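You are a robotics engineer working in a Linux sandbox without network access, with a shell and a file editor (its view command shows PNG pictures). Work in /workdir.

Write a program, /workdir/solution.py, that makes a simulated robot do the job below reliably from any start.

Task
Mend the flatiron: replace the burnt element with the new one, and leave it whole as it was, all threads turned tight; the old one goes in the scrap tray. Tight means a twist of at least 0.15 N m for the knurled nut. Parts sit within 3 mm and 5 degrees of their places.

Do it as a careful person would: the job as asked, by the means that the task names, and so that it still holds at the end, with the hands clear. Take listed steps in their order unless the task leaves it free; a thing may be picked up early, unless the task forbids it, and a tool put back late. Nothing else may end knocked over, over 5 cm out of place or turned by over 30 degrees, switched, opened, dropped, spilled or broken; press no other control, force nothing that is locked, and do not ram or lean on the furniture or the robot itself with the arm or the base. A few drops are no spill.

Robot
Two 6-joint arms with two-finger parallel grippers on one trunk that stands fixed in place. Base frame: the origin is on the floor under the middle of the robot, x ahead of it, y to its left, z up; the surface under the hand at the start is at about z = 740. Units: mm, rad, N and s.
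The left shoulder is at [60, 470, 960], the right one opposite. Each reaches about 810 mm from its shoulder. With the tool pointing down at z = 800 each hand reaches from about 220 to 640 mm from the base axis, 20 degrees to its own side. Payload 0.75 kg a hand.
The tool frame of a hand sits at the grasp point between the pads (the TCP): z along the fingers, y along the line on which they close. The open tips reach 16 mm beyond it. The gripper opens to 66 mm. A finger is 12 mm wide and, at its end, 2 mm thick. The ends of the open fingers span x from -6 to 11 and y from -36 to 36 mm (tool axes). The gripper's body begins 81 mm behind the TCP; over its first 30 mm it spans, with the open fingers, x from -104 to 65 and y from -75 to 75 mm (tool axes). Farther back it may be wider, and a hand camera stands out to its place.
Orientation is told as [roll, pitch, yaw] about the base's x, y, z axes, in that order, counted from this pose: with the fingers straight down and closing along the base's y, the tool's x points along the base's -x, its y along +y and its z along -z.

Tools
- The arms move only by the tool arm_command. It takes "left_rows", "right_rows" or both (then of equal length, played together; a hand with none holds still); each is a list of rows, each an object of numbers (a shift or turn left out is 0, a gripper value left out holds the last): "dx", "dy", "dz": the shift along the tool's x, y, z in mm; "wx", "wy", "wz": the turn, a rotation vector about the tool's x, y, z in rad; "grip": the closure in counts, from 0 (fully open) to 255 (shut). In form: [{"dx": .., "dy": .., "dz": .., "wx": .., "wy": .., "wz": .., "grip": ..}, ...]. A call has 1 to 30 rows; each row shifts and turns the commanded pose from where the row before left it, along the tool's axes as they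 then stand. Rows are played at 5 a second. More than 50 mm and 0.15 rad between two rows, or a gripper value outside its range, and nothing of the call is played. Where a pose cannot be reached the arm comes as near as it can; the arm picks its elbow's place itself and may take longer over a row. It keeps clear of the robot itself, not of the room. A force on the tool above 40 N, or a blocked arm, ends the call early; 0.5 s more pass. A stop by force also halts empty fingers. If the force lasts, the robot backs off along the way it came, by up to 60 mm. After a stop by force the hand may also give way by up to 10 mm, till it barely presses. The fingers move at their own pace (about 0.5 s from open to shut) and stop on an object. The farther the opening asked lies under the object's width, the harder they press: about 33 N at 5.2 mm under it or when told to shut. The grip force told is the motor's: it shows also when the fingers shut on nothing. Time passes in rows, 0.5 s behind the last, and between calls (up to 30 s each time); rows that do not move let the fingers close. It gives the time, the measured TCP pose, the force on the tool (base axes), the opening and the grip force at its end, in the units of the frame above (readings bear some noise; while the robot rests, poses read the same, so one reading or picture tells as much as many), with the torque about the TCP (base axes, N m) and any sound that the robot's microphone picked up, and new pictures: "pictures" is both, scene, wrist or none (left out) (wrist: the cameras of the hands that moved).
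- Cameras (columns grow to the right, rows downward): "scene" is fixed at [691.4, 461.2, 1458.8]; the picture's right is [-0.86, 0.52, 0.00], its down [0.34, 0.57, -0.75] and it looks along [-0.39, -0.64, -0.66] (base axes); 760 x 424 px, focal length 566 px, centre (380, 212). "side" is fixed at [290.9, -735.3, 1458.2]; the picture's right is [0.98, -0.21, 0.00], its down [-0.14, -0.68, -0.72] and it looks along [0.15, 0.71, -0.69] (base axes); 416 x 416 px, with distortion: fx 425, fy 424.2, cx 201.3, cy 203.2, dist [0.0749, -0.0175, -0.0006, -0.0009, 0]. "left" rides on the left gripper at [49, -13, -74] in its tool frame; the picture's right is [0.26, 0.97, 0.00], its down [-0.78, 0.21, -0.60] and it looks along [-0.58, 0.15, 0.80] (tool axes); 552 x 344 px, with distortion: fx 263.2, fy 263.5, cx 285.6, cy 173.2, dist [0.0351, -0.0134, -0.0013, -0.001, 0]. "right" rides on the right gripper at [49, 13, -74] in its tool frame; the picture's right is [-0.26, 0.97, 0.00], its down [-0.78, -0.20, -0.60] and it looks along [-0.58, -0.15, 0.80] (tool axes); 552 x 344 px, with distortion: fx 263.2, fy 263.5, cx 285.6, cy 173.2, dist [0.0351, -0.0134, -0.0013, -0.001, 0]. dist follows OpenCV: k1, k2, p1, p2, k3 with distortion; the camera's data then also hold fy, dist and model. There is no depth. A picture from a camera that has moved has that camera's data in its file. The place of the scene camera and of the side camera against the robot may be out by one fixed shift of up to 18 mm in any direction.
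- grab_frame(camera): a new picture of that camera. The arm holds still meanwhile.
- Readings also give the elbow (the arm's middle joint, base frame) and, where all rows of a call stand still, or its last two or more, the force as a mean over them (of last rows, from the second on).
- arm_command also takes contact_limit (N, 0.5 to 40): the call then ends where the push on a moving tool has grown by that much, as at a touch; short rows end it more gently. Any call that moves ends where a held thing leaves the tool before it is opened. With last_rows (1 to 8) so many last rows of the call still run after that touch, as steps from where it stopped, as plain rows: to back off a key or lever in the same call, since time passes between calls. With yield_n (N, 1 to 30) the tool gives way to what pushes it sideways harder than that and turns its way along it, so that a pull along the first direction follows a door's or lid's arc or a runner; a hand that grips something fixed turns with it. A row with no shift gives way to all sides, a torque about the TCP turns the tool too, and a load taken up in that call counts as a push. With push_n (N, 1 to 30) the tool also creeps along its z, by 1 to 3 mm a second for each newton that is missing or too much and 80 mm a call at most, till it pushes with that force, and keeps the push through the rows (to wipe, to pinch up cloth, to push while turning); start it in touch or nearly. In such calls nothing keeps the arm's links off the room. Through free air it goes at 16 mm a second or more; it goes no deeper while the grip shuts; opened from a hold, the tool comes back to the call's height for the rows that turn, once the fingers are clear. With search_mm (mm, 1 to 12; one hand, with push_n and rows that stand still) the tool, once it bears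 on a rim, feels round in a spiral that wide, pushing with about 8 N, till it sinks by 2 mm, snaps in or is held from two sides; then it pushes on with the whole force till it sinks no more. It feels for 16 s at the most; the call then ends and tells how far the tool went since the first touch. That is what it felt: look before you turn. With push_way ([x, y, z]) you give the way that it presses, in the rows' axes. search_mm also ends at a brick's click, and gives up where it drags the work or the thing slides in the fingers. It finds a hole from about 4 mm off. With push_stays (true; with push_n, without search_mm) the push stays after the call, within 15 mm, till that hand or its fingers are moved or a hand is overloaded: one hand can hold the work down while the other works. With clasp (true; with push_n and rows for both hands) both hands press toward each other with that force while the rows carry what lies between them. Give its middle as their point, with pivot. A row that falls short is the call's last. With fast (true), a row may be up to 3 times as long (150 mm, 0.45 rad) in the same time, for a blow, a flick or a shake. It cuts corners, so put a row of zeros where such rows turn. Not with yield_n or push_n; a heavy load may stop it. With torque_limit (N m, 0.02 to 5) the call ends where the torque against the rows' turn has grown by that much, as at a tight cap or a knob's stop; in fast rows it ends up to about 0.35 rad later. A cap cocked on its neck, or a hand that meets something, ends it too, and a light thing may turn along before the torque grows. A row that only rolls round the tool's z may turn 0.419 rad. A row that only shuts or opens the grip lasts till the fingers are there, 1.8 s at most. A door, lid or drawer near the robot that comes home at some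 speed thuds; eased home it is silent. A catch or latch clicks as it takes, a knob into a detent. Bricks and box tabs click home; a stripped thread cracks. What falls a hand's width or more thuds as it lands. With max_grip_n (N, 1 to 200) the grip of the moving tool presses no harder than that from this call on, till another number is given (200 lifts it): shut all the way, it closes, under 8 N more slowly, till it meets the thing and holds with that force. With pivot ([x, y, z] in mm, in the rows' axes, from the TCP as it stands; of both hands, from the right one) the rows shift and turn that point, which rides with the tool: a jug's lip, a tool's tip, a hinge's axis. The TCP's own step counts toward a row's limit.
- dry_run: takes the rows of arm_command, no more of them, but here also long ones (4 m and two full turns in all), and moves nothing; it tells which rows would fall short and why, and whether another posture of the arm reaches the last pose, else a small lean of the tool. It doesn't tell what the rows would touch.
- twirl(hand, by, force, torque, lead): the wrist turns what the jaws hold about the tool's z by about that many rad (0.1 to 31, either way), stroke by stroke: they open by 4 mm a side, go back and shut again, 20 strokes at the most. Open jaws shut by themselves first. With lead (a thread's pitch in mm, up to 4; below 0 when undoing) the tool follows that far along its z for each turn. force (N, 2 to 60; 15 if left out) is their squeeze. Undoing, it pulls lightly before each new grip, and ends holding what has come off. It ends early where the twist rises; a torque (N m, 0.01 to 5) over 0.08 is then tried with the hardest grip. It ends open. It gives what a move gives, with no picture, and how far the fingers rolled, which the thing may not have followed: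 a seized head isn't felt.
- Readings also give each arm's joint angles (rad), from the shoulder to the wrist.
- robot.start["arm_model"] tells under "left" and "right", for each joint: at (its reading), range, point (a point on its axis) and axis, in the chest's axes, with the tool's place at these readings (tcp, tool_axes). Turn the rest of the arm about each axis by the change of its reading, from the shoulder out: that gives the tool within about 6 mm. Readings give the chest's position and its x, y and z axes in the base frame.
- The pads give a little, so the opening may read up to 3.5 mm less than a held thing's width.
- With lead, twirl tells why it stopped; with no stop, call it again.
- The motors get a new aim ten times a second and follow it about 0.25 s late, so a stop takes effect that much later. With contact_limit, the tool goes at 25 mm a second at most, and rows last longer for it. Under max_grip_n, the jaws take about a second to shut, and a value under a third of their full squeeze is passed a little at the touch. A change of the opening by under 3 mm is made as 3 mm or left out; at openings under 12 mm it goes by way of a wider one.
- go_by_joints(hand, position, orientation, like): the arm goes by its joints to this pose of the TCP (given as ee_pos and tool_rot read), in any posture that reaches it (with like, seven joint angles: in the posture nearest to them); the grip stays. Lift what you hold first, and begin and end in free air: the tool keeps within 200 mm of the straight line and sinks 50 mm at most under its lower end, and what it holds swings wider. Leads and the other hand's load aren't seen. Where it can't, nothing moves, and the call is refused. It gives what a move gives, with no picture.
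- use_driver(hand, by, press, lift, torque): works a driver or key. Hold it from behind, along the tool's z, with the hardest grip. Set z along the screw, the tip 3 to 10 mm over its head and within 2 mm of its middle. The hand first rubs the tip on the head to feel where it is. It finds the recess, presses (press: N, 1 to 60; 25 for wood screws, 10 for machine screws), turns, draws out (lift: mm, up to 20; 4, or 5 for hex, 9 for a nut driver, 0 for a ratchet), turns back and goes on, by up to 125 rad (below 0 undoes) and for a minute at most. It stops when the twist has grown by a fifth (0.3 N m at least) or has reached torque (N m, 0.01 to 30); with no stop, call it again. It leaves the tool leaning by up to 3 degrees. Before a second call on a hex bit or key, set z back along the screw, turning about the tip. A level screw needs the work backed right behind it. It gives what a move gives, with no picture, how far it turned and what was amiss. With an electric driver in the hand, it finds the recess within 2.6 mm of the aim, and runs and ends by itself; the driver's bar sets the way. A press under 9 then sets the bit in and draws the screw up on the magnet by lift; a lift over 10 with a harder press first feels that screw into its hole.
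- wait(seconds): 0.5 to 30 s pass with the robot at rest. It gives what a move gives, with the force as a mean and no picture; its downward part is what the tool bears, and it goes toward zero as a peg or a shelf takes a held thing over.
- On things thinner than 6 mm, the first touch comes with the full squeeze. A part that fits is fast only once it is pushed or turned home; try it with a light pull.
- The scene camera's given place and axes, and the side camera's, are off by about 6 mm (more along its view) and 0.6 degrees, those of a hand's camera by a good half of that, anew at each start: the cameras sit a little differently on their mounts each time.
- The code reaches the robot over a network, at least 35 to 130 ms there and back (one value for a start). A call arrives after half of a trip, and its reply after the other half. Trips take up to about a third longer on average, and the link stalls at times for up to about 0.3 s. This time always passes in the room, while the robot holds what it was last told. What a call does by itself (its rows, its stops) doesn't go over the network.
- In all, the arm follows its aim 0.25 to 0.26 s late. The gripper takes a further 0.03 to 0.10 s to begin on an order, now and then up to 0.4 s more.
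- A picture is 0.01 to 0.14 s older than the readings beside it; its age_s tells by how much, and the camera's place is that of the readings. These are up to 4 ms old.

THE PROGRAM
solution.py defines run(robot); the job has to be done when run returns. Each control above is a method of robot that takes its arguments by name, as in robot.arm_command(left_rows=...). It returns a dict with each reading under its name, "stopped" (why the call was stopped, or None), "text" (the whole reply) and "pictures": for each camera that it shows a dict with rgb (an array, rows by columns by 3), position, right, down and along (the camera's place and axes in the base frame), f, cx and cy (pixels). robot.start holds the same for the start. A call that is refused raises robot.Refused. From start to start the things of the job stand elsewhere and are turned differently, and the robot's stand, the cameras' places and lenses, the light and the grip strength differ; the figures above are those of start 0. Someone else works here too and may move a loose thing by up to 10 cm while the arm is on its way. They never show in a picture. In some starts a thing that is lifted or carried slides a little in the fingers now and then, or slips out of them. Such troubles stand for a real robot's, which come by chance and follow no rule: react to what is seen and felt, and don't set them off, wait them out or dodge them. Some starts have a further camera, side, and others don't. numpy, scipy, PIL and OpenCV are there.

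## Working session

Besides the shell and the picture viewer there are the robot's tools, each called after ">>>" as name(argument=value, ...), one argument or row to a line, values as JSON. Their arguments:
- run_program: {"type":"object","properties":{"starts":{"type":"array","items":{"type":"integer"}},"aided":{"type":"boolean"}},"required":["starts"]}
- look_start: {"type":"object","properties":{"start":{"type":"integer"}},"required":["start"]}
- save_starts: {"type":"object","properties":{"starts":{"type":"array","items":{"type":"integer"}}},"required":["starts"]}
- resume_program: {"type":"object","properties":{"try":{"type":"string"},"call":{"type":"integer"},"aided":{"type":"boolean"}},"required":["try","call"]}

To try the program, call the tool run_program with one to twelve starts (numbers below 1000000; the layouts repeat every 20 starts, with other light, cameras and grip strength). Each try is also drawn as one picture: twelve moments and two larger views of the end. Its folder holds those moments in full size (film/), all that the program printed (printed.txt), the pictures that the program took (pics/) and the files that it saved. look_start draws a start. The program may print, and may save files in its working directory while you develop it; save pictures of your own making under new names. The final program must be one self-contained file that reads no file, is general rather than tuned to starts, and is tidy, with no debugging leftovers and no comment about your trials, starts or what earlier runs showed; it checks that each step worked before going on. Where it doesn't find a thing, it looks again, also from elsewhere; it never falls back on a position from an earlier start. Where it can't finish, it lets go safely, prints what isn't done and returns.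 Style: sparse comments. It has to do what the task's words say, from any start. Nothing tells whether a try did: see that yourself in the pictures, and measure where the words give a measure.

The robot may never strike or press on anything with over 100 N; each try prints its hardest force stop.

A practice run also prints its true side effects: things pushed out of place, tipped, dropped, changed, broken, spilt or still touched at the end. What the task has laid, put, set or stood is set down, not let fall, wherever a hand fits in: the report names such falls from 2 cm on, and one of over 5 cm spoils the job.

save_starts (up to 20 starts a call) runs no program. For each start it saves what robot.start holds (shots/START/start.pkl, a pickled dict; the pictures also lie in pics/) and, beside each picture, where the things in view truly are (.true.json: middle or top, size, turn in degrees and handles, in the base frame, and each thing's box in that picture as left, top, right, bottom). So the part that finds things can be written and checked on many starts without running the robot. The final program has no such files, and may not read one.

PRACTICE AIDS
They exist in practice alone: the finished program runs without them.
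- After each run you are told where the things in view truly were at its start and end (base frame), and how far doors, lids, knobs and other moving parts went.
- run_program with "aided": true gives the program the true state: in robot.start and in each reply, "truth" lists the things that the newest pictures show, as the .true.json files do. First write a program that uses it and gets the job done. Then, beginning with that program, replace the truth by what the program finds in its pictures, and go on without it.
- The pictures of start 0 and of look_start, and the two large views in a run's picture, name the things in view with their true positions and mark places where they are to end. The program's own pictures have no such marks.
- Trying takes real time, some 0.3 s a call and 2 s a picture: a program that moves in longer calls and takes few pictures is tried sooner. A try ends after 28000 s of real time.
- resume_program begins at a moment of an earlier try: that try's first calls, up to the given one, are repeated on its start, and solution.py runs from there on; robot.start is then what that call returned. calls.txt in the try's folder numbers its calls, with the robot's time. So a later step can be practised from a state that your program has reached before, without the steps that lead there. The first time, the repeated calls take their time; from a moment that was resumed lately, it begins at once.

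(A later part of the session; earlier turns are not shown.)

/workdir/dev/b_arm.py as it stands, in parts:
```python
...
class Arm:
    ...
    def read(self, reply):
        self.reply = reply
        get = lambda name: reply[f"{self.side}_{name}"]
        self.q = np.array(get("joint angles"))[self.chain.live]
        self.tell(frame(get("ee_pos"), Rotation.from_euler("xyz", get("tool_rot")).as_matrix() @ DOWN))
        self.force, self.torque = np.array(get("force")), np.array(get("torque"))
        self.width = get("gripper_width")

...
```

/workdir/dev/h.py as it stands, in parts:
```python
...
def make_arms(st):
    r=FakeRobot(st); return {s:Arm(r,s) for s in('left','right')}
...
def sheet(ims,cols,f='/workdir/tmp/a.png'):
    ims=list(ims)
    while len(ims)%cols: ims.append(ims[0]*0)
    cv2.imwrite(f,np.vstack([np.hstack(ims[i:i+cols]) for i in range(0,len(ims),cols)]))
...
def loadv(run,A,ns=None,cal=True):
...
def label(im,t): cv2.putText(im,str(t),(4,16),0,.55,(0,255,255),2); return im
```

```bash
cd /workdir && cat -n dev/f_job.py | sed -n 1,270p
```

```text
     1	
     2	
     3	# ---------------------------------------------------------------- the job
     4	
     5	HELD, STANDING = spread(3, 2, 3, 2), spread(3, 0.7, 0.1, 1.5)
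     6	WIDE = (16, 12, 8, 6, 4, 3, 2, 2, 1.5, 1.5)
     7	# Offsets that are tried in turn where a part will not go over the studs.
     8	PROBES = ((0, 0), (0, 0), (1.3, 0), (-1.3, 0), (0, 1.3), (0, -1.3), (1.3, 1.3), (-1.3, -1.3), (1.3, -1.3), (-1.3, 1.3))
     9	# Ways in which a part may have slid between the pads: along them, out of them, and turned.
    10	SLIDES = [(0, 0, 0)] + [s * np.array(d) for d in ((4, 0, 0), (0, 4, 0), (0, 0, 0.08), (0, 0, 0.2)) for s in (1, -1)]
    11	STROKE, THREAD = 1.2, 6.0
    12	SNUG, TIGHT = 0.12, 0.27  # N m as read, with the wrist's own friction
    13	# Room on the board (x, y, yaw) for the nuts, and two ways to lay out the cover and the plate.
    14	POCKETS = [(x, y, yaw) for x, y in ((154, -120), (-112, -14), (108, -124)) for yaw in LENGTHWISE]
    15	LANES = [([(-198, 74, 0)], [(45, 68, 0), (70, 60, -0.45), (96, 46, -0.85)]),
    16	         ([(30, 74, 0)], [(-208, 68, 0)])]
    17	TOO_HARD = 3.0
    18	
    19	
    20	def grasp(grip, heading, pitch):
    21	    """The pose of the hand in the frame of the part."""
    22	    return hand_pose(grip.point, heading, pitch) @ inv(frame(grip.pad))
    23	
    24	
    25	def backed(T, distance):
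    26	    return T @ frame((0, 0, -distance))
    27	
    28	
    29	class Job(Bench):
    30	    def __init__(self, robot):
    31	        super().__init__(robot)
    32	        self.seats = {self.old: frame(10 * UP), self.new: frame(10 * UP), self.plate: frame(12 * UP),
    33	                      self.cover: frame(10 * UP), **{nut: frame((x, 0, 42)) for nut, x in zip(self.nuts, STUDS)}}
    34	        self.fitted = set(self.seats) - {self.new}
    35	        self.undone = {nut: 0.0 for nut in self.nuts}  # in turns, of 1 mm each
    36	        self.screwed = set(self.nuts)
    37	        self.lane = LANES[0]
    38	
    39	    # -------- knowing where things are
    40	
    41	    def restack(self, measured):
    42	        """Carries a measurement of one part of the iron over to the others."""
    43	        if measured in self.fitted and measured not in self.nuts:
    44	            T = measured.pose @ inv(self.seats[measured])
    45	            self.sole.pose = flat(*T[:3, 3], yaw_of(T))
    46	        for part in self.fitted - {measured}:
    47	            part.pose = self.sole.pose @ self.seats[part]
    48	
    49	    def offset(self, thing):
    50	        """How far its holes lie beside the studs, and how high above its seat."""
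    51	        holes = [(0, 0, 0)] if thing in self.nuts else [(x, 0, 0) for x in STUDS]
    52	        miss = apply(inv(self.sole.pose @ self.seats[thing]) @ thing.pose, holes) - holes
    53	        return np.linalg.norm(miss[:, :2], axis=1).max(), miss[:, 2].max()
    54	
    55	    def locate(self, thing, arm):
    56	        """Looks at a thing from two sides, and all round if it is not near its place."""
    57	        small = thing in self.nuts
    58	        yaws = [yaw_of(self.sole.pose)] if small else EVERY_WAY
    59	        centre, foot = (self.sole.pose[:3, 3], None) if thing.pose is None else (thing.pose[:3, 3], thing.pose[2, 3])
    60	        point, views = np.r_[centre[:2], self.floor + 25], []
    61	        if foot is not None:
    62	            views = self.look(arm, point, 170 if small else 220, arm.bearing(point) + arm.outward * np.r_[0.6, -0.6])
    63	        if not (views and self.search(thing, views, centre, 110, [foot], yaws)):
    64	            for hand in (arm, self.other(arm)):
    65	                views += self.look(hand, point, 300, hand.bearing(point) + np.r_[-0.7, 0, 0.7])
    66	            feet = self.floor + np.r_[0, 10, 22, -11, 45]
    67	            if not self.search(thing, views, centre, 200 if small else 320, feet, yaws, spread(5, 8, 8, 4)):
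    68	                raise Trouble(f"the {thing.name} was not found")
    69	        if thing in self.seats:
    70	            side, height = self.offset(thing)
    71	            (self.fitted.add if side < 7 and height < 10 else self.fitted.discard)(thing)
    72	            self.restack(thing)
    73	
    74	    def refit(self, views, free, loose=STEADY, starts=None):
    75	        """Follows small changes; the first of the things must show well, else all is left as it was."""
    76	        first, results = next(iter(free)), []
    77	        before = {thing: thing.pose for thing in free}
    78	        tries = [(T, WIDE[3:]) for T in starts or [first.pose]] + [(first.pose, WIDE)]
    79	        for k, (start, reaches) in enumerate(tries):
    80	            for thing, pose in {**before, first: start}.items():
    81	                thing.pose = pose
    82	            for view in views:
    83	                view.nudge = np.zeros(6)
    84	            adjust(views, free, self.scene, reaches, loose=loose)
    85	            results.append((first.score * (first.seen > 12) - 0.03 * (k > 0), {thing: thing.pose for thing in free}))
    86	        first.score, poses = max(results, key=lambda result: result[0])
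    87	        for thing, pose in (poses if first.score > 0.45 else before).items():
    88	            thing.pose = pose
    89	        return first.score > 0.45
    90	
    91	    def check_iron(self, arm):
    92	        if not self.refit([self.snap(arm)], {self.cover: STANDING}):
    93	            self.locate(self.cover, arm)
    94	            raise Slip("the iron has moved")
    95	        self.restack(self.cover)
    96	
    97	    def feel(self, arm):
    98	        if abs(arm.width - arm.load.shape.grip.width) > 3:
    99	            raise Slip(f"the {arm.load.name} is not properly between the fingers")
   100	
   101	    def inspect(self, arm, watchers=()):
   102	        """Measures how the load sits in the hand; with the other hand's views, against the sole too."""
   103	        self.feel(arm)
   104	        thing, views = arm.load, [self.snap(arm), *watchers]
   105	        x, y, z = apply(arm.hold, thing.shape.grip.point)
   106	        starts = [arm.pose @ frame((x + dx, 0, z + dz), rot((0, turn, 0))) @ frame((-x, -y, -z)) @ arm.hold
   107	                  for dx, dz, turn in SLIDES]
   108	        room = spread(1.5, 0.7, 1, 0.01) if thing in self.nuts else HELD
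   109	        free = {thing: room, self.sole: STANDING} if watchers else {thing: room}
   110	        if not self.refit(views, free, [STEADY] + [3] * len(watchers), starts):
   111	            raise Slip(f"the {thing.name} has shifted in the hand")
   112	        arm.hold = inv(arm.pose) @ thing.pose
   113	        self.restack(self.sole)
   114	
   115	    # -------- choosing arms, grasps and places
   116	
   117	    def suits(self, arm, hand, thing):
   118	        if not (arm.reaches(hand) and arm.reaches(raised(hand, 55), arm.STRETCHED + 0.04)):
   119	            return False
   120	        pts = hand_points(thing.shape.grip.opening)
   121	        return self.sunk(np.r_[apply(hand, pts), apply(backed(hand, 25), pts)], 3, thing) < 0
   122	
   123	    @staticmethod
   124	    def strain(arm, thing, heading):
   125	        """A small cost for reaching far and for turning the wrist far."""
   126	        place = thing.pose[:3, 3]
   127	        turn = wrap(yaw_of(thing.pose) + heading - arm.bearing(place))
   128	        return 1e-4 * np.linalg.norm(place - arm.shoulder) + 0.01 * turn ** 2
   129	
   130	    def burden(self, arm, hand, thing):
   131	        """A cost that grows steeply as the shoulder nears its strength; infinite where the hand cannot be."""
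   132	        if not self.suits(arm, hand, thing):
   133	            return math.inf
   134	        return 3 * max(0, arm.moment(arm.real.ik(hand, arm.resting), thing.shape.grip.weight) + 1.1 - arm.STRENGTH)
   135	
   136	    def plan(self, thing, goals):
   137	        """The easiest way to bring the thing to one of the goals: its cost, arm, grasp and goal."""
   138	        grip, best = thing.shape.grip, (math.inf, None, None, None)
   139	        ways = [(pitch + 0.1 * abs(math.sin(heading)) + self.strain(arm, thing, heading), arm, heading, pitch)
   140	                for arm in self.arms for heading in grip.headings for pitch in np.arange(0, 1.1, 0.07)]
   141	        for lean, arm, *way in sorted(ways, key=lambda way: way[0]):
   142	            G = grasp(grip, *way)
   143	            here = self.burden(arm, thing.pose @ G, thing) if lean < best[0] else math.inf
   144	            for goal in goals if lean + here < best[0] else ():
   145	                cost = lean + max(here, self.burden(arm, goal @ G, thing))
   146	                if cost < best[0]:
   147	                    best = cost, arm, G, goal
   148	        return best
   149	
   150	    def bays(self, thing, wishes, holder=None):
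   151	        """For each wished place on the board the nearest free one; those that had to shift least come first."""
   152	        def free(T):
   153	            pts = apply(T, thing.shape.footprint + UP)
   154	            return ((np.abs(apply(inv(self.board.pose), pts)[:, :2]) < (306, 146)).all()
   155	                    and self.sunk(pts, 9, thing) < 0
   156	                    and (holder is None or self.suits(holder, T @ inv(holder.hold), thing)))
   157	        spots = {}
   158	        for dx, dy in sorted(itertools.product(range(-150, 151, 6), repeat=2), key=np.linalg.norm):
   159	            for k, (x, y, yaw) in enumerate(wishes):
   160	                T = self.board.pose @ flat(x + dx, y + dy, 0, yaw)
   161	                if k not in spots and free(T):
   162	                    spots[k] = T
   163	            if len(spots) == len(wishes) or (spots and math.hypot(dx, dy) > 40):
   164	                break
   165	        return list(spots.values())
   166	
   167	    def tray_bays(self):
   168	        middle = flat(*self.tray.pose[:2, 3], self.floor + 4, yaw_of(self.tray.pose))
   169	        return [middle @ flat(0, 0, 0, yaw) @ frame((-10, 0, 0)) for yaw in LENGTHWISE]
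   170	
   171	    def in_tray(self, pose):
   172	        return (np.abs((inv(self.tray.pose) @ pose)[:2, 3]) < (60, 30)).all()
   173	
   174	    def plate_bays(self):
   175	        """Beside the iron, unless the heavy plate can be lifted again only from the tray."""
   176	        lane, tray = self.bays(self.plate, self.lane[1]), self.tray_bays()
   177	        return tray if self.plan(self.plate, lane)[0] > max(TOO_HARD, self.plan(self.plate, tray)[0]) else lane
   178	
   179	    def share_lane(self):
   180	        """Shares out the room beside the iron between cover and plate, as is easiest for the arms."""
   181	        def cost(lane):
   182	            trial = copy.deepcopy(self, {id(self.arms): self.arms, id(self.robot): self.robot})
   183	            first, _, _, trial.cover.pose = trial.plan(trial.cover, trial.bays(trial.cover, lane[0]))
   184	            trial.lane = lane
   185	            bays = trial.plate_bays()
   186	            return first + trial.plan(trial.plate, bays)[0] + 1.5 * any(map(self.in_tray, bays))
   187	        self.lane = min(LANES, key=cost)
   188	
   189	    # -------- handling
   190	
   191	    def approach(self, arm, thing, G):
   192	        """Brings the open fingers round the thing, and checks on the way that it is still there."""
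   193	        self.make_way(arm)
   194	        self.travel(arm, backed(thing.pose @ G, 45))
   195	        arm.grip(thing.shape.grip.opening)
   196	        if not self.refit([self.snap(arm)], {thing: spread(2, 0.3, 0.1, 0.7)}):
   197	            raise Slip(f"the {thing.name} has moved")
   198	        self.restack(thing)
   199	        arm.settle(backed(thing.pose @ G, 26), 1.0, 3.0, 3)
   200	        arm.move(backed(thing.pose @ G, 6), 8)
   201	        arm.settle(thing.pose @ G, 1.2, 1.3, 3)
   202	
   203	    def clasp(self, arm, thing):
   204	        arm.grip(0)
   205	        hold = inv(arm.pose) @ thing.pose
   206	        arm.load, arm.hold = thing, shifted(hold, (0, -apply(hold, thing.shape.grip.point)[1], 0))
   207	        self.feel(arm)
   208	
   209	    def lift(self, arm):
   210	        """Raises the load; off the studs in stages, so that a jammed part does not take the iron along."""
   211	        thing, low = arm.load, arm.pose
   212	        if thing in self.fitted:
   213	            rise = self.sole.pose[2, 3] + STUD_TOP + 12 - thing.pose[2, 3]
   214	            for height in np.linspace(0, rise, 2 + int(max(rise, 0) / 16))[1:]:
   215	                for step, stir in ((8, 0), (1, 2)):
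   216	                    arm.move(raised(low, height), step, False, stir)
   217	                    if arm.pose[2, 3] > low[2, 3] + height - 9:
   218	                        break
   219	                else:
   220	                    raise Slip(f"the {thing.name} jams on the studs")
   221	            self.fitted.remove(thing)
   222	        else:
   223	            arm.move(raised(low, 25), 8)
   224	        self.inspect(arm)
   225	
   226	    def release(self, arm):
   227	        thing, arm.load = arm.load, None
   228	        arm.grip(thing.shape.grip.opening if thing else 40)
   229	        arm.move(arm.eased(backed(arm.pose, 45)), 12)
   230	
   231	    def set_down(self, arm, goal):
   232	        thing = arm.load
   233	        self.travel(arm, arm.eased(raised(goal, 35) @ inv(arm.hold)))
   234	        self.inspect(arm)
   235	        if self.in_tray(goal):
   236	            if not self.refit([self.snap(arm)], {self.tray: spread(3, 0.3, 0.1, 1)}):
   237	                self.locate(self.tray, arm)
   238	            goal = min(self.tray_bays(), key=lambda T: apart(T, goal)[1])
   239	            self.travel(arm, arm.eased(raised(goal, 35) @ inv(arm.hold)))
   240	        arm.settle(raised(goal, 9) @ inv(arm.hold), 1.5, 2.5, 3)
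   241	        self.feel(arm)
   242	        arm.move(raised(goal, -4) @ inv(arm.hold), 4, free=False)
   243	        self.feel(arm)
   244	        if thing.pose[2, 3] > goal[2, 3] + 6:
   245	            raise Slip(f"something lies under the {thing.name}")
   246	        self.release(arm)
   247	        thing.pose = goal
   248	
   249	    def watch(self, arm):
   250	        """Pictures from two sides by the other hand, from as near to the studs as the hands allow."""
   251	        eye, views = self.other(arm), []
   252	        held = spatial.cKDTree(np.concatenate([apply(raised(arm.pose, dz), hand_points(30)) for dz in (20, -20, -55)]))
   253	        middle = apply(self.sole.pose, (10, 0, 40))
   254	        point = middle + unit(level(eye.shoulder - middle, 0)) * 20
   255	        for side in (0.55, -0.55):
   256	            poses = (eye.eased(self.viewpoint(eye, point, distance, eye.bearing(point) + side * eye.outward, 0.4))
   257	                     for distance in range(190, 400, 10))
   258	            for pose in poses:
   259	                pts = apply(pose, hand_points(66))
   260	                if held.query(pts)[0].min() > 50 and self.sunk(pts, 20) < -20 and eye.reaches(pose):
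   261	                    eye.move(pose) if eye.pose[2, 3] < self.floor + 200 else self.travel(eye, pose)
   262	                    if eye.width < 60:
   263	                        eye.grip(66)
   264	                    views.append(self.snap(eye))
   265	                    break
   266	        if not views:
   267	            raise Trouble("the iron cannot be watched")
   268	        return views
   269	
   270	    def thread(self, arm, goal, marks):
```

```bash
cd /workdir && cat -n dev/f_job.py | sed -n 271,520p
```

```text
   271	        """Lines the load's holes up over the tips of the studs, which they meet at goal, and feels them in."""
   272	        over = raised(goal, 5) @ inv(arm.hold)
   273	        arm.settle(over, 1.2, 2.2, 3)
   274	        arm.trim(over, apply(arm.hold, marks))
   275	        low = raised(arm.pose, goal[2, 3] - 6.5 - arm.load.pose[2, 3])
   276	        for step, stir in ((2, 0), (0.25, 2.5)):
   277	            arm.move(low, step, False, stir)
   278	            if arm.load.pose[2, 3] < goal[2, 3] - 3.5:
   279	                return True
   280	        return False
   281	
   282	    def seat(self, arm, goal):
   283	        """Lowers a part over both studs, watched by the other hand."""
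   284	        thing, eye = arm.load, self.other(arm)
   285	        foot, sleeve = self.seats[thing][2, 3], 8 * (thing is self.cover)
   286	        place = lambda z, probe=(0, 0): self.sole.pose @ frame((*probe, z))
   287	        self.travel(arm, place(STUD_TOP + 12) @ inv(arm.hold))
   288	        for probe in PROBES:
   289	            self.inspect(arm, self.watch(arm))
   290	            if self.thread(arm, place(STUD_TOP - sleeve, probe), [(x, 0, sleeve) for x in STUDS]):
   291	                arm.move(raised(arm.pose, -7), 3, free=False)
   292	                self.inspect(arm, [self.snap(eye)])
   293	                side, height = self.offset(thing)
   294	                if side < 2.5 and foot + height < STUD_TOP - sleeve - 5:
   295	                    break
   296	            arm.move(raised(arm.pose, place(STUD_TOP + 10)[2, 3] - thing.pose[2, 3]), 5)
   297	        else:
   298	            raise Trouble(f"the {thing.name} will not go over the studs")
   299	        arm.move(place(foot - 4) @ inv(arm.hold), 5, free=False)
   300	        self.release(arm)
   301	        thing.pose = place(foot)
   302	        views = [self.snap(arm), self.snap(eye)]
   303	        free = {thing: spread(2, 4, 2, 1), **({} if thing is self.cover else {self.sole: STANDING})}
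   304	        seen = self.refit(views, free, (STEADY, 3))
   305	        side, height = self.offset(thing)
   306	        if not seen or side > 6 or height > 3.5:
   307	            raise Slip(f"the {thing.name} does not lie on its seat")
   308	        self.fitted.add(thing)
   309	        self.restack(thing if thing is self.cover else self.sole)
   310	
   311	    def put_on(self, arm, goal):
   312	        """Sets a nut over the tip of its stud."""
   313	        nut, seat = arm.load, inv(self.sole.pose) @ goal
   314	        place = lambda z, probe=(0, 0): self.sole.pose @ shifted(seat, (*probe, z - seat[2, 3]))
   315	        for probe in PROBES:
   316	            self.travel(arm, place(STUD_TOP + 30) @ inv(arm.hold))
   317	            self.inspect(arm)
   318	            self.check_iron(arm)
   319	            arm.move(place(STUD_TOP + 12, probe) @ inv(arm.hold), 6)
   320	            if self.thread(arm, place(STUD_TOP, probe), [(0, 0, 0)]):
   321	                arm.move(raised(arm.pose, -4), 2, free=False)
   322	                self.feel(arm)
   323	                self.release(arm)
   324	                self.fitted.add(nut)
   325	                self.undone[nut] = THREAD
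   326	                return
   327	        raise Trouble(f"the {nut.name} will not go over its stud")
   328	
   329	    def recover(self):
   330	        """Puts down what a hand still holds and draws the hands back."""
   331	        for arm in self.arms:
   332	            thing = arm.load
   333	            if thing in self.fitted and thing not in self.nuts:
   334	                arm.move(self.sole.pose @ self.seats[thing] @ inv(arm.hold), 5, free=False)
   335	            elif thing and abs(arm.width - thing.shape.grip.width) < 3 and thing not in self.fitted:
   336	                here = inv(self.board.pose) @ thing.pose
   337	                for spot in self.bays(thing, [(*here[:2, 3], yaw_of(here)), (0, 68, 0)])[:1]:
   338	                    self.travel(arm, arm.eased(raised(spot, 20) @ inv(arm.hold)))
   339	                    arm.move(arm.eased(raised(spot, -4) @ inv(arm.hold)), 4, free=False)
   340	            if thing or arm.pose[2, 3] < self.floor + CRUISE - 10:
   341	                self.release(arm)
   342	
   343	    def transfer(self, thing, goals, put):
   344	        """Takes a thing from wherever it is to one of goals()."""
   345	        nearest = min(self.arms, key=lambda arm: np.linalg.norm(arm.shoulder - thing.pose[:3, 3]))
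   346	        self.locate(thing, self.plan(thing, goals())[1] or nearest)
   347	        _, arm, G, goal = self.plan(thing, goals())
   348	        if arm is None:
   349	            raise Trouble(f"neither arm can handle the {thing.name} where it lies")
   350	        self.approach(arm, thing, G)
   351	        self.clasp(arm, thing)
   352	        self.lift(arm)
   353	        put(arm, goal)
   354	
   355	    # -------- threads
   356	
   357	    def nut_place(self, nut):
   358	        return raised(self.sole.pose @ self.seats[nut], np.clip(self.undone[nut], 0, THREAD))
   359	
   360	    def over_nut(self, nut):
   361	        """Brings an upright hand round a nut on its stud, and gives the arm and its grasp."""
   362	        nut.pose = self.nut_place(nut)
   363	        ways = [(5 * pitch + self.strain(arm, nut, heading), arm, grasp(BY_KNURL, heading, pitch))
   364	                for pitch in (0, 0.03, 0.06) for arm in self.arms for heading in LENGTHWISE]
   365	        for _, arm, G in sorted(ways, key=lambda way: way[0]):
   366	            if all(arm.reaches(nut.pose @ G @ flat(0, 0, 0, side * STROKE / 2)) for side in (-1, 1)):
   367	                self.locate(self.cover, arm)
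   368	                self.travel(arm, backed(self.nut_place(nut) @ G, 45))
   369	                arm.grip(BY_KNURL.opening)
   370	                self.check_iron(arm)
   371	                for distance in (22, 6):
   372	                    arm.move(backed(self.nut_place(nut) @ G, distance), 8)
   373	                return arm, G
   374	        raise Trouble(f"neither arm reaches the {nut.name}")
   375	
   376	    def centre(self, arm, nut, G):
   377	        goal = self.nut_place(nut) @ G
   378	        miss = (arm.pose - goal)[:3, 3]
   379	        if np.hypot(*miss[:2]) > 1.8 or abs(miss[2]) > 2.5 or apart(arm.pose, goal)[1] > 0.25:
   380	            arm.grip(30)
   381	            arm.settle(goal, 0.8, 1.3, 3)
   382	            arm.relax()
   383	
   384	    def turn(self, arm, nut, rows):
   385	        arm.send(rows)
   386	        if abs(arm.width - BY_KNURL.width) > 2.5:
   387	            raise Slip(f"the {nut.name} is not between the fingers")
   388	        return arm.torque[2]
   389	
   390	    def strokes(self, arm, nut, G, way, width):
   391	        """Turns the nut by about half a turn, way 1 doing it up, and gives the twist that it ends with."""
   392	        self.centre(arm, nut, G)
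   393	        rows = []
   394	        for back, turn in ((0.5, 1), (1, 1), (1, 1), (1, 0.5)):
   395	            rows += [jaws(28)] + arm.roll(-way * back * STROKE) + [jaws(width)] + arm.roll(way * turn * STROKE)
   396	        torque = way * self.turn(arm, nut, rows)
   397	        self.undone[nut] -= way * 0.5
   398	        return torque
   399	
   400	    def pull_tight(self, arm, nut, G):
   401	        """One slow stroke with the hardest grip; tells whether the twist rose far enough."""
   402	        self.centre(arm, nut, G)
   403	        arm.send([jaws(30)] + arm.roll(-0.45) + [{}, jaws(0), {}])
   404	        tight = any(self.turn(arm, nut, arm.roll(0.11) + [{}, {}]) > TIGHT for _ in range(7))
   405	        arm.grip(30)
   406	        arm.settle(self.nut_place(nut) @ G, 0.8, 1.3, 3)
   407	        arm.relax()
   408	        return tight
   409	
   410	    def comes_off(self, arm, nut):
   411	        """Tries a light pull; a nut that is still on its thread is let go again."""
   412	        nut.pose = self.nut_place(nut)
   413	        self.clasp(arm, nut)
   414	        low = arm.pose
   415	        for height in (10, 13):
   416	            arm.move(raised(low, height), 4, free=False)
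   417	            if arm.force[2] < -8:
   418	                break
   419	            if arm.pose[2, 3] - low[2, 3] > 7.5:
   420	                return True
   421	        arm.move(low, 5, free=False)
   422	        arm.load = None
   423	        arm.grip(30)
   424	        return False
   425	
   426	    def unscrew(self, nut):
   427	        """Undoes a nut till it comes off, and lays it aside."""
   428	        if nut not in self.screwed:
   429	            return self.transfer(nut, lambda: self.bays(nut, POCKETS), self.set_down)
   430	        arm, G = self.over_nut(nut)
   431	        for extra in range(1, 6):
   432	            while self.undone[nut] < THREAD + extra - 0.5:
   433	                self.strokes(arm, nut, G, -1, 14 if self.undone[nut] < 0.5 else 17)
   434	            if self.comes_off(arm, nut):
   435	                self.screwed.remove(nut)
   436	                self.lift(arm)
   437	                spots = self.bays(nut, POCKETS, arm)
   438	                if not spots:
   439	                    raise Slip(f"there is no room for the {nut.name} within reach")
   440	                return self.set_down(arm, min(spots, key=lambda T: apart(T, nut.pose) @ np.r_[1, 100]))
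   441	        raise Trouble(f"the {nut.name} does not come off")
   442	
   443	    def screw(self, nut):
   444	        """Puts a nut on its stud and turns it till it is tight."""
   445	        if nut not in self.fitted:
   446	            seat = lambda yaw: self.sole.pose @ self.seats[nut] @ flat(0, 0, 0, yaw)
   447	            self.transfer(nut, lambda: [seat(yaw) for yaw in ROUND[::3]], self.put_on)
   448	        arm, G = self.over_nut(nut)
   449	        while self.undone[nut] > -6:
   450	            snug = self.strokes(arm, nut, G, 1, 17) > SNUG or self.undone[nut] < -1
   451	            if snug and self.pull_tight(arm, nut, G):
   452	                self.screwed.add(nut)
   453	                self.undone[nut] = 0
   454	                return self.release(arm)
   455	        raise Trouble(f"the {nut.name} does not turn tight")
   456	
   457	    # -------- the steps
   458	
   459	    def find(self):
   460	        for aside, distance in (((0, 0), 320), ((50, -50), 370), ((-40, 60), 370)):
   461	            try:
   462	                self.survey(aside, distance)
   463	                break
   464	            except Trouble as trouble:
   465	                print(f"{trouble}; looking again from elsewhere")
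   466	        else:
   467	            raise Trouble("the iron and its board were not found")
   468	        self.restack(self.cover)
   469	        for thing in (self.new, self.tray):
   470	            if thing.pose is None:
   471	                self.locate(thing, self.arms[0])
   472	        self.share_lane()
   473	
   474	    def fit(self, part):
   475	        self.transfer(part, lambda: [self.sole.pose @ self.seats[part]], self.seat)
   476	
   477	    def scrap(self):
   478	        """Puts the burnt element in the tray, or beside the iron while the plate lies in the tray."""
   479	        taken = self.in_tray(self.plate.pose)
   480	        if not self.in_tray(self.old.pose):
   481	            self.transfer(self.old, (lambda: self.bays(self.old, self.lane[1])) if taken else self.tray_bays,
   482	                          self.set_down)
   483	
   484	    def stand_clear(self):
   485	        for arm in self.arms:
   486	            self.travel(arm, arm.rest)
   487	
   488	    def steps(self):
   489	        return [("find the things", self.find),
   490	                *((f"unscrew the {nut.name}", partial(self.unscrew, nut)) for nut in self.nuts),
   491	                ("take off the cover",
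   492	                 partial(self.transfer, self.cover, lambda: self.bays(self.cover, self.lane[0]), self.set_down)),
   493	                ("take off the pressure plate", partial(self.transfer, self.plate, self.plate_bays, self.set_down)),
   494	                ("take out the burnt element", self.scrap),
   495	                ("fit the new element", partial(self.fit, self.new)),
   496	                ("put back the pressure plate", partial(self.fit, self.plate)),
   497	                ("leave the burnt element in the scrap tray", self.scrap),
   498	                ("put back the cover", partial(self.fit, self.cover)),
   499	                *((f"tighten the {nut.name}", partial(self.screw, nut)) for nut in self.nuts),
   500	                ("draw the hands back", self.stand_clear)]
   501	
   502	    def persist(self, step):
   503	        """Does a step, and begins it again after a slip."""
   504	        for _ in range(7):
   505	            try:
   506	                return step()
   507	            except Slip as slip:
   508	                print(f"{slip}; trying again")
   509	                with contextlib.suppress(Slip):
   510	                    self.recover()
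   511	        raise Trouble("a step went wrong again and again")
   512	
   513	    def give_up(self):
   514	        """Lets go of everything as gently as can still be done."""
   515	        for step in (self.recover, *(partial(arm.grip, 45) for arm in self.arms), self.stand_clear):
   516	            with contextlib.suppress(Exception):
   517	                step()
```

```bash
cd /workdir && ls runs/026_start224 runs/026_start226 && cat runs/026_start224/printed.txt | head -40; cat runs/026_start226/printed.txt | head; cat dev/lg.sh; grep -n "step 6" -A45 runs/026_start226/log.txt | cut -c1-220
```

```text
runs/026_start224:
calls.txt
ck_0.pkl
ck_1.pkl
ck_10.pkl
ck_11.pkl
ck_12.pkl
ck_2.pkl
ck_3.pkl
ck_4.pkl
ck_5.pkl
ck_6.pkl
ck_7.pkl
ck_8.pkl
ck_9.pkl
film
film.png
joints.txt
log.txt
pics
printed.txt
solution.py
v

runs/026_start226:
calls.txt
ck_0.pkl
ck_1.pkl
ck_2.pkl
ck_3.pkl
ck_4.pkl
ck_5.pkl
film
film.png
joints.txt
log.txt
pics
printed.txt
solution.py
v
the left arm was stopped: stopped in row 4 (left hand): the held thing left the tool; the commanded pose is now the measured one; trying again
done
the left arm was stopped: stopped in row 6 (left hand): the held thing left the tool; the commanded pose is now the measured one; trying again
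failed at 6 fit the new element Trouble('the new element was not found')
#!/bin/sh
# compact log view: lg.sh run from to
sed -n "/$2/,/${3:-NEVER}/p" /workdir/runs/$1/log.txt | sed -E 's/ (new eleme|iron cove|knurled n|burnt ele|sole plat|pressure )\[.*([0-9.]+s)$//; s/  +/ /g; s/\[ /[/g; s/ \]/]/g' | grep -v "snap\|^ plan\|^ offset" | cut -c1-${W:-150}
338:==== step 6 fit the new element
339-  plan new element 0.05 left [180.   0. 180.] [357. -26. 764. -90.] 0.1s
340-#227 2076s t=542.1 3r r p [ 470.1 -243.5  886.8] e [-0.8 -0.7  0.5] [-0.  -0.  -0.1] F [ 1.  -0.7 -3.1] T [ 0.09 -0.07 -0.01] w 33.6 0.0  
341-#228 2080s t=545.1 12r r p [ 330.4 -418.7  991.1] e [0.4 1.3 1.1] [ 0.  -0.2 -0.1] F [ 3.2  1.  -0.4] T [-0.06 -0.12  0.  ] w 33.6 0.1  
342-#229 2084s t=547.3 8r l p [302.4 201.8 898.4] e [-1.  -2.  -1.7] [-0.1  0.2  0.1] F [-1.2  1.7  0. ] T [0.06 0.12 0.06] w 41.6 0.1  
343-#230 2085s t=548.3 1r l p [302.4 201.8 898.4] e [-1.  -2.  -1.7] [-0.1  0.2  0.1] F [-1.3  2.2  0.9] T [0.06 0.07 0.04] w 65.6 0.1  
344-#231 snap left [-0.2  0.2 -0.1]
345-#232 2092s t=551.8 14r l p [327.7 258.5 899.3] e [-1.2  1.4 -0.9] [ 0.2 -0.  -0.1] F [ 3.  -2.5 -0.2] T [0.04 0.09 0.05] w 65.6 0.2  
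346-#233 snap left [0.2 0.1 0.2]
347-  search new element [231, 233] True [355.27 212.24 764.4    0.02   0.16 -89.76] 0.86 moved [ 0.2  0.5 -0.4] 1.0s
348-  offset new element [237.8    0.79] 0.0s
349-  plan new element 0.05 left [180.   0. 180.] [357. -26. 764. -90.] 0.0s
350-#234 2097s t=554.2 4r l p [356.5 250.2 885. ] e [ 1.4  1.5 -1.3] [ 0.1  0.2 -0.1] F [-1.9  2.4  0.3] T [ 0.12  0.09 -0.02] w 65.6 0.0  
351-#235 2099s t=555.4 3r l p [357.1 250.3 833. ] e [2.  1.6 0.5] [ 0.1 -0.1  0.6] F [ 0.5 -0.5  1.8] T [0.11 0.07 0.04] w 65.6 0.1  
352-#236 2101s t=556.4 1r l p [356.8 249.9 832.5] e [1.7 1.3 0. ] [-0.2 -0.   0.1] F [0.8 0.2 1.3] T [ 0.11  0.04 -0.01] w 33.6 0.1  
353-#237 snap left [ 0.2  0.  -0.2]
354-  refit [237] True new element 0.92/239 [-237.58    0.8    10.09    0.03    0.22   -0.17] new eleme[360,206,773]-90/0 pressure [458,-97,767]-138/3 iron cove[493,186,794]-90/0 knurled n[289,-108,760]123/0 knurled n[40
355-#238 2103s t=557.4 2r l p [356.3 249.6 812.3] e [ 0.8  1.2 -0.7] [-0.1 -0.1 -0.1] F [-0.2  0.   0.9] T [ 0.15  0.05 -0.02] w 33.6 0.0  
356-#239 2105s t=558.4 2r l p [355.4 247.8 811.9] e [-0.1 -0.6 -1.2] [-0.   0.1 -0.1] F [-3.2  1.5  1.3] T [-0.08 -0.04  0.01] w 33.6 0.0  
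357-#240 2107s t=559.8 4r l p [355.7 247.4 792.9] e [ 0.2 -1.1 -0.2] [-0.   0.1 -0. ] F [1.6 0.2 2.4] T [0.07 0.09 0.02] w 33.6 0.0  
358-#241 2108s t=560.7 2r l p [355.5 248.3 786.7] e [-0.  -0.2 -0.3] [-0.1 -0.1  0.2] F [-0.4 -0.4  1.5] T [0.05 0.13 0.05] w 33.6 0.1  
359-  approach 14.2s
360-#242 2111s t=561.7 1r l p [355.  248.4 786. ] e [-0.5 -0.1 -1. ] [0.1 0.1 0.2] F [-1.3  0.5  3. ] T [-0.1  -0.21 -0.02] w 16.6 33.1  
361-  clasp 3.2s
362-#243 2117s t=563.3 5r l p [354.9 248.2 810.3] e [-0.  -0.2 -0.8] [0.1 0.1 0.1] F [ 0.6 -0.6 -3.8] T [-0.07 -0.06  0.01] w 16.6 33.1  
363-#244 snap left [0.4 0.2 0.1]
364-  refit [244] True new element 0.75/167 [-237.56    0.89   33.84   -0.3     0.22    0.12] new eleme[360,206,797]-90/0 pressure [458,-97,767]-138/3 iron cove[493,186,794]-90/0 knurled n[289,-108,760]123/0 knurled n[40
365-  lift 6.9s
366-#245 2122s t=565.3 4r l p [353.5 249.4 853.6] e [-1.9  1.   0.2] [ 0.   0.1 -0.1] F [ 0.1 -0.1 -4.1] T [-0.11 -0.1   0.02] w 16.6 33.5  
367-#246 2127s t=567.5 13r l p [355.8 132.9 856.8] e [ -0.7 122.    3.5] [ 0.  -0.1 -0.3] F [-0.3  1.4 -0.3] T [-0.05  0.04  0.  ] w 0.0 25.9 stopped in row 6 (left hand): the held thing left the tool; the commanded pose
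368-#247 2128s t=568.5 1r l p [355.8 133.  856.8] e [ -0.6 122.1   3.5] [ 0.1 -0.  -0.3] F [ 1.6 -1.3  0.3] T [-0.03  0.06 -0.02] w 33.9 0.0  
369-#248 2130s t=570.1 5r l p [355.3 130.9 910. ] e [-0.4 -1.9  8.2] [-0.7 -0.6 -0.4] F [ 0.7 -0.9 -3. ] T [-0.11 -0.02 -0.01] w 33.9 0.0  
370-  release 3.2s
371-  recover 3.2s
372-  plan new element 0.05 left [180.   0. 180.] [357. -26. 764. -90.] 0.1s
373-#249 2134s t=573.6 14r l p [304.8  97.4 903.7] e [ 0.9 -0.5  3.5] [-0.  -0.4 -0. ] F [ 0.7 -2.3 -0.3] T [0.07 0.01 0.02] w 33.9 0.0  
374-#250 2135s t=574.5 1r l p [303.9  96.9 903.4] e [-0.  -1.   3.2] [-0.1 -0.3  0.1] F [ 1.6 -2.9 -0.3] T [ 0.08 -0.03 -0.03] w 65.9 0.1  
375-#251 snap left [0.3 0.4 0.1]
376-#252 2141s t=578.0 14r l p [338.7 144.3 904.4] e [ 0.  -1.4  4.2] [-0.4 -0.3 -0.3] F [ 2.5 -3.  -1.8] T [-0.09 -0.08 -0.04] w 65.9 0.0  
377-#253 snap left [ 0.2 -0.1  0. ]
378-  search new element [251, 253] False [356.15  96.42 834.23   0.08   0.02 -89.77] 0.75 moved [0. 0. 0.] 2.1s
379-#254 2148s t=580.5 4r l p [334.7 182.1 972.7] e [-0.4 -1.6  1.8] [-0.1 -0.   0.1] F [ 0.8 -0.9 -2.5] T [-0.1  -0.05  0.02] w 65.9 0.0  
380-#255 snap left [0.1 0.3 0.2]
381-#256 2152s t=582.8 8r l p [284.3 151.  973.3] e [0.5 1.4 2.4] [-0.  -0.1 -0.2] F [ 3.2 -4.7  1.2] T [0.14 0.02 0.02] w 65.9 0.1  
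382-#257 snap left [ 0.3  0.3 -0.1]
383-#258 2157s t=585.3 9r l p [266.6  89.8 976.8] e [-0.1 -0.6  5.9] [-0.6 -0.6  0.1] F [-2.1  3.6 -0.1] T [-0.04 -0.01  0.02] w 65.9 0.1  
```

```bash
cd /workdir && grep -n "step 6" -A75 runs/026_start224/log.txt | cut -c1-200
```

```text
342:==== step 6 fit the new element
343-  plan new element 0.05 left [180.   0. 180.] [360. -21. 762. -90.] 0.1s
344-#231 2071s t=573.1 3r r p [ 470.  -236.2  883.3] e [-0.7  0.  -1.2] [ 0.1 -0.1  0.2] F [ 0.1 -0.1 -2.6] T [ 0.   -0.11 -0.01] w 33.6 0.1  
345-#232 2076s t=576.8 15r r p [ 329.7 -420.5  991.4] e [-0.3 -0.5  1.4] [0.2 0.  0.1] F [ 3.8 -0.2  0.1] T [-0.02 -0.11  0.  ] w 33.6 0.0  
346-#233 2079s t=579.1 8r l p [303.9 204.7 900.2] e [-0.3  0.1 -1.3] [ 0.1  0.3 -0.4] F [-2.5  2.4  0.3] T [ 0.12  0.07 -0.03] w 41.6 0.1  
347-#234 2080s t=580.1 1r l p [304.9 203.9 900.1] e [ 0.7 -0.7 -1.4] [0.1 0.3 0.1] F [-2.4  3.6 -0.1] T [-0.04  0.04  0.02] w 65.6 0.0  
348-#235 snap left [-0.2 -0.1 -0.4]
349-#236 2086s t=583.8 14r l p [328.7 264.9 902.3] e [0.9 0.8 0.9] [-0.2 -0.2  0.1] F [ 3.3 -3.1 -1. ] T [ 0.09  0.09 -0.02] w 65.6 0.0  
350-#237 snap left [ 0.4  0.2 -0.3]
351-  search new element [235, 237] True [359.97 217.21 762.49   0.15   0.27 -89.85] 0.93 moved [ 0.4  0.1 -0.9] 1.5s
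352-  offset new element [238.4    0.38] 0.0s
353-  plan new element 0.05 left [180.   0. 180.] [360. -21. 762. -90.] 0.1s
354-#238 2093s t=587.0 4r l p [359.3 254.5 883.4] e [-0.4  1.  -1.1] [ 0.1 -0.1  0.3] F [-3.9  2.3  0.5] T [0.04 0.17 0.01] w 65.6 0.1  
355-#239 2095s t=588.3 3r l p [358.2 255.5 828.3] e [-1.5  2.  -2.3] [ 0.1  0.1 -0.4] F [ 1.1 -0.4  1.7] T [ 0.08  0.08 -0.05] w 65.6 0.0  
356-#240 2097s t=589.3 1r l p [357.7 255.2 828. ] e [-2.   1.7 -2.6] [-0.1  0.2 -0.5] F [ 1.  -0.4  2.3] T [0.12 0.07 0.  ] w 33.6 0.0  
357-#241 snap left [ 0.2  0.4 -0.3]
358-  refit [241] True new element 0.96/251 [-238.28   -1.21    9.95    0.12    0.27    0.61] new eleme[360,206,773]-90/0 pressure [458,-98,767]-139/3 iron cove[494,187,794]-90/0 knurled n[289,-110,76
359-#242 2100s t=590.6 2r l p [359.9 253.2 812.9] e [ 0.1 -0.3  1.3] [-0.2  0.   0.1] F [0.8 0.4 1.6] T [0.02 0.1  0.01] w 33.6 0.1  
360-#243 2102s t=592.1 4r l p [360.  253.3 791.8] e [ 0.1 -0.2  0.2] [ 0.1  0.3 -0. ] F [ 0.2 -1.2  1.5] T [0.09 0.05 0.03] w 33.6 0.1  
361-#244 2103s t=593.1 2r l p [360.  253.3 786.1] e [ 0.1 -0.3  0.5] [ 0.1  0.3 -0. ] F [ 1.2 -1.   1.6] T [0.05 0.07 0.02] w 33.6 0.1  
362-  approach 14.6s
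363-#245 2107s t=594.1 1r l p [359.8 253.3 785.2] e [-0.1 -0.3 -0.4] [-0.   0.1  0.1] F [ 1.6 -0.4 11.1] T [0.12 0.28 0.01] w 16.6 32.3  
364-  clasp 3.9s
365-#246 2112s t=595.8 5r l p [360.7 252.1 811.2] e [ 1.  -1.2  1. ] [-0.2 -0.1  0.1] F [ 0.8  0.3 -2.6] T [-0.06 -0.11 -0.03] w 16.6 33.5  
366-#247 snap left [ 0.4  0.1 -0. ]
367-  refit [247] True new element 0.74/153 [-236.6     0.41   35.84   -0.1     0.04    0.83] new eleme[361,204,799]-90/0 pressure [458,-98,767]-139/3 iron cove[494,187,794]-90/0 knurled n[289,-110,76
368-  lift 6.4s
369-#248 2118s t=598.1 4r l p [361.9 253.  853.6] e [0.8 0.8 1.8] [ 0.1 -0.1 -0.2] F [ 1.  -0.7  0.8] T [ 0.05  0.04 -0.02] w 0.0 26.0 stopped in row 4 (left hand): the held thing left the tool; the c
370-#249 2120s t=599.2 1r l p [361.9 253.  853.6] e [0.8 0.8 1.8] [ 0.1 -0.1 -0.2] F [ 0.4 -0.4  0.1] T [ 0.05  0.04 -0.04] w 34.0 0.0  
371-#250 2122s t=600.8 5r l p [363.6 251.5 902. ] e [ 2.  -1.2  3.4] [-0.3 -0.6  0.1] F [ 1.2 -0.2 -2.1] T [-0.1  -0.12  0.  ] w 34.0 0.0  
372-  release 4.1s
373-  recover 4.1s
374-  plan new element 0.05 left [180.   0. 180.] [360. -21. 762. -90.] 0.1s
375-#251 2128s t=604.8 16r l p [308.8 202.  902.8] e [ 1.8 -1.6  1.4] [-0.2 -0.6  0.1] F [ 2.9 -3.4 -0.3] T [0.06 0.13 0.01] w 34.0 0.0  
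376-#252 2129s t=605.9 1r l p [308.8 202.  902.8] e [ 1.8 -1.6  1.4] [-0.1 -0.6  0.1] F [ 1.8 -2.5 -0.5] T [ 0.09 -0.02 -0.03] w 66.0 0.0  
377-#253 snap left [ 0.1  0.1 -0.1]
378-#254 2135s t=609.5 14r l p [332.5 262.4 901.7] e [ 2.1 -0.8  0.3] [-0.2 -0.4  0.5] F [ 2.6 -1.7 -1.4] T [-0.01 -0.07 -0.02] w 66.0 0.0  
379-#255 snap left [ 0.1  0.  -0. ]
380-  search new element [253, 255] False [362.29 216.27 830.66   0.01   0.15 -89.83] 0.74 moved [0. 0. 0.] 1.1s
381-#256 2141s t=612.1 4r l p [319.7 299.1 972.1] e [ 0.1 -1.  -0.1] [-0.1 -0.1 -0.1] F [ 0.   0.4 -2.1] T [-0.03 -0.08  0.02] w 66.0 0.1  
382-#257 snap left [ 0.1  0.1 -0.3]
383-#258 2146s t=614.8 9r l p [276.  251.9 972.1] e [ 0.4 -0.9 -0.1] [-0.3 -0.3  0.1] F [ 2.9 -2.8 -0.1] T [ 0.11  0.07 -0.03] w 66.0 0.2  
384-#259 snap left [-0.   0.2 -0.2]
385-#260 2151s t=617.2 8r l p [273.5 188.3 972.2] e [ 1.1 -0.1  0. ] [0.1 0.  0. ] F [-2.8  3.2 -0.7] T [-0.05  0.03  0.02] w 66.0 0.0  
386-#261 snap left [ 0.4  0.  -0.2]
387-#262 2155s t=619.6 8r l p [330.6 422.4 991. ] e [0.6 2.4 1. ] [-0.2  0.2 -0.2] F [ 0.2 -0.3 -2.2] T [ 0.03 -0.13 -0.01] w 66.0 0.0  
388-#263 2162s t=624.1 19r r p [187.6 158.8 891.6] e [1.7 0.9 2.5] [ 0.1  0.4 -0.2] F [-0.1 -9.7 -0.6] T [0.1  0.03 0.02] w 33.6 0.0  
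389-#264 2164s t=625.2 1r r p [188.  158.9 892. ] e [2.1 1.  2.9] [ 0.1  0.3 -0.1] F [-0.2 -4.4  0.5] T [-0.01  0.04  0.02] w 65.6 0.0  
390-#265 snap right [-0.1 -0.1 -0.1]
391-#266 2168s t=628.0 10r r p [283.6  93.6 938.7] e [ 2.3 -1.5  0.1] [ 0.1  0.  -0.1] F [-2.8 -9.2 -1.7] T [ 0.07 -0.06  0.  ] w 65.6 0.1  
392-#267 snap right [ 0.  -0.3 -0.4]
393-#268 2173s t=630.7 9r r p [385.8  56.2 922.8] e [ 3.1 -0.7 -0.7] [-0.2  0.  -0.4] F [-5.2 -7.6 -1.8] T [ 0.01 -0.12  0.  ] w 65.6 0.0  
394-#269 snap right [ 0.2 -0.2 -0.2]
395-  search new element [261, 265, 267, 269] True [359.58 225.9  763.56   0.19   0.44 -88.58] 0.85 moved [ -2.7   9.6 -67.1] 26.0s
396-  offset new element [247.12   1.68] 0.0s
397-  plan new element 0.05 left [180.   0. 180.] [360. -21. 762. -90.] 0.0s
398-#270 2241s t=660.7 20r r p [ 331.8 -419.1  990.9] e [1.8 0.9 0.9] [-0.1  0.1 -0.1] F [2.2 0.3 0.4] T [ 0.07 -0.1  -0.01] w 65.6 0.0  
399-#271 2245s t=663.6 11r l p [358.2 263.3 885. ] e [-0.3  1.3  0.5] [ 0.2 -0.   0.3] F [-1.8  2.1  0.4] T [0.05 0.13 0.04] w 66.0 0.1  
400-#272 2247s t=664.9 3r l p [360.5 260.  834.4] e [ 2.  -1.9  2.5] [-0.2  0.2  0.3] F [ 0.2 -0.1  2.6] T [ 0.11  0.07 -0.05] w 66.0 0.2  
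401-#273 2249s t=666.1 1r l p [359.4 259.3 833.2] e [ 0.9 -2.6  1.3] [-0.2 -0.   0.1] F [ 1.2 -0.3  1.4] T [0.05 0.13 0.01] w 34.0 0.1  
402-#274 snap left [ 0.   0.1 -0.2]
403-  refit [274] True new element 0.93/230 [-246.83   -1.22   10.62    0.16    0.46    1.86] new eleme[360,214,773]-89/0 pressure [458,-98,767]-139/3 iron cove[494,187,794]-90/0 knurled n[289,-110,76
404-#275 2252s t=667.4 2r l p [358.9 259.7 814.2] e [-0.1 -2.1  1.9] [-0.3 -0.2  0. ] F [ 0.8 -1.2  1.8] T [0.05 0.08 0.03] w 34.0 0.0  
405-#276 2254s t=668.4 2r l p [357.9 261.2 812.5] e [-1.2 -0.7  0.1] [ 0.2  0.1 -0.2] F [-1.2 -0.3  0.8] T [-0.11 -0.09  0.1 ] w 34.0 0.0  
406-#277 2255s t=669.4 2r l p [357.7 261.9 811.5] e [-1.3  0.1 -0.9] [ 0.1 -0.  -0.2] F [ 1.8 -1.6  1.9] T [0.04 0.16 0.02] w 34.0 0.0  
407-#278 2257s t=670.9 4r l p [359.8 262.9 792.9] e [0.7 1.  0.5] [-0.1 -0.2 -0.1] F [0.3 0.2 0.9] T [0.03 0.11 0.04] w 34.0 0.1  
408-#279 2259s t=671.9 2r l p [359.3 262.4 787.7] e [0.2 0.4 1.3] [ 0.  -0.  -0.1] F [ 0.  -0.6  1.2] T [0.04 0.1  0.01] w 34.0 0.0  
409-  approach 58.9s
410-#280 2263s t=672.9 1r l p [359.3 262.7 787.3] e [0.2 0.7 0.9] [ 0.3 -0.2  0.2] F [0.6 0.6 4.6] T [-0.14  0.18  0.02] w 16.6 33.0  
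411-  clasp 3.8s
412-#281 2267s t=674.6 5r l p [359.9 261.8 813. ] e [ 0.6 -0.9  0.7] [-0.3 -0.2 -0.3] F [ 0.1  1.  -3.5] T [-0.07 -0.1   0.01] w 16.6 33.0  
413-#282 snap left [ 0.2  0.1 -0.1]
414-  refit [282] True new element 0.75/159 [-245.41    0.01   36.02   -0.16   -0.09    1.42] new eleme[361,213,799]-89/0 iron cove[494,187,794]-90/0 knurled n[289,-110,760]169/0 knurled n[405,115,760
415-  lift 6.2s
416-#283 2273s t=676.7 4r l p [361.  260.1 854. ] e [ 0.9 -1.8  0.7] [-0.2  0.   0.2] F [ 0.8 -0.2 -2.7] T [-0.08 -0.08  0.07] w 16.6 32.9  
417-#284 2281s t=680.2 14r l p [359.7  16.8 855.4] e [0.5 0.3 2.1] [ 0.3 -0.6  0.1] F [-4.7  5.8 -0.6] T [-0.06 -0.08 -0.01] w 16.6 32.8  
```

```bash
cd /workdir
cat > tmp/s1.py <<'E'
exec(open('/workdir/dev/h.py').read())
A=make_arms(226); V=loadv('026_start226',A,range(249,300))
print([v.n for v in V], [ (x['name'],x.get('centre'),x.get('yaw'),x.get('tilt')) for x in V[0].truth if 'new' in x['name']])
sheet([label(v.rgb[...,::-1].copy(),v.n) for v in V],3)
E
python3 tmp/s1.py
```

```text
[251, 253, 255, 257, 259, 263, 265, 267] [('new element', [360.0, 142.0, 792.0], -90.0, 17)]
```

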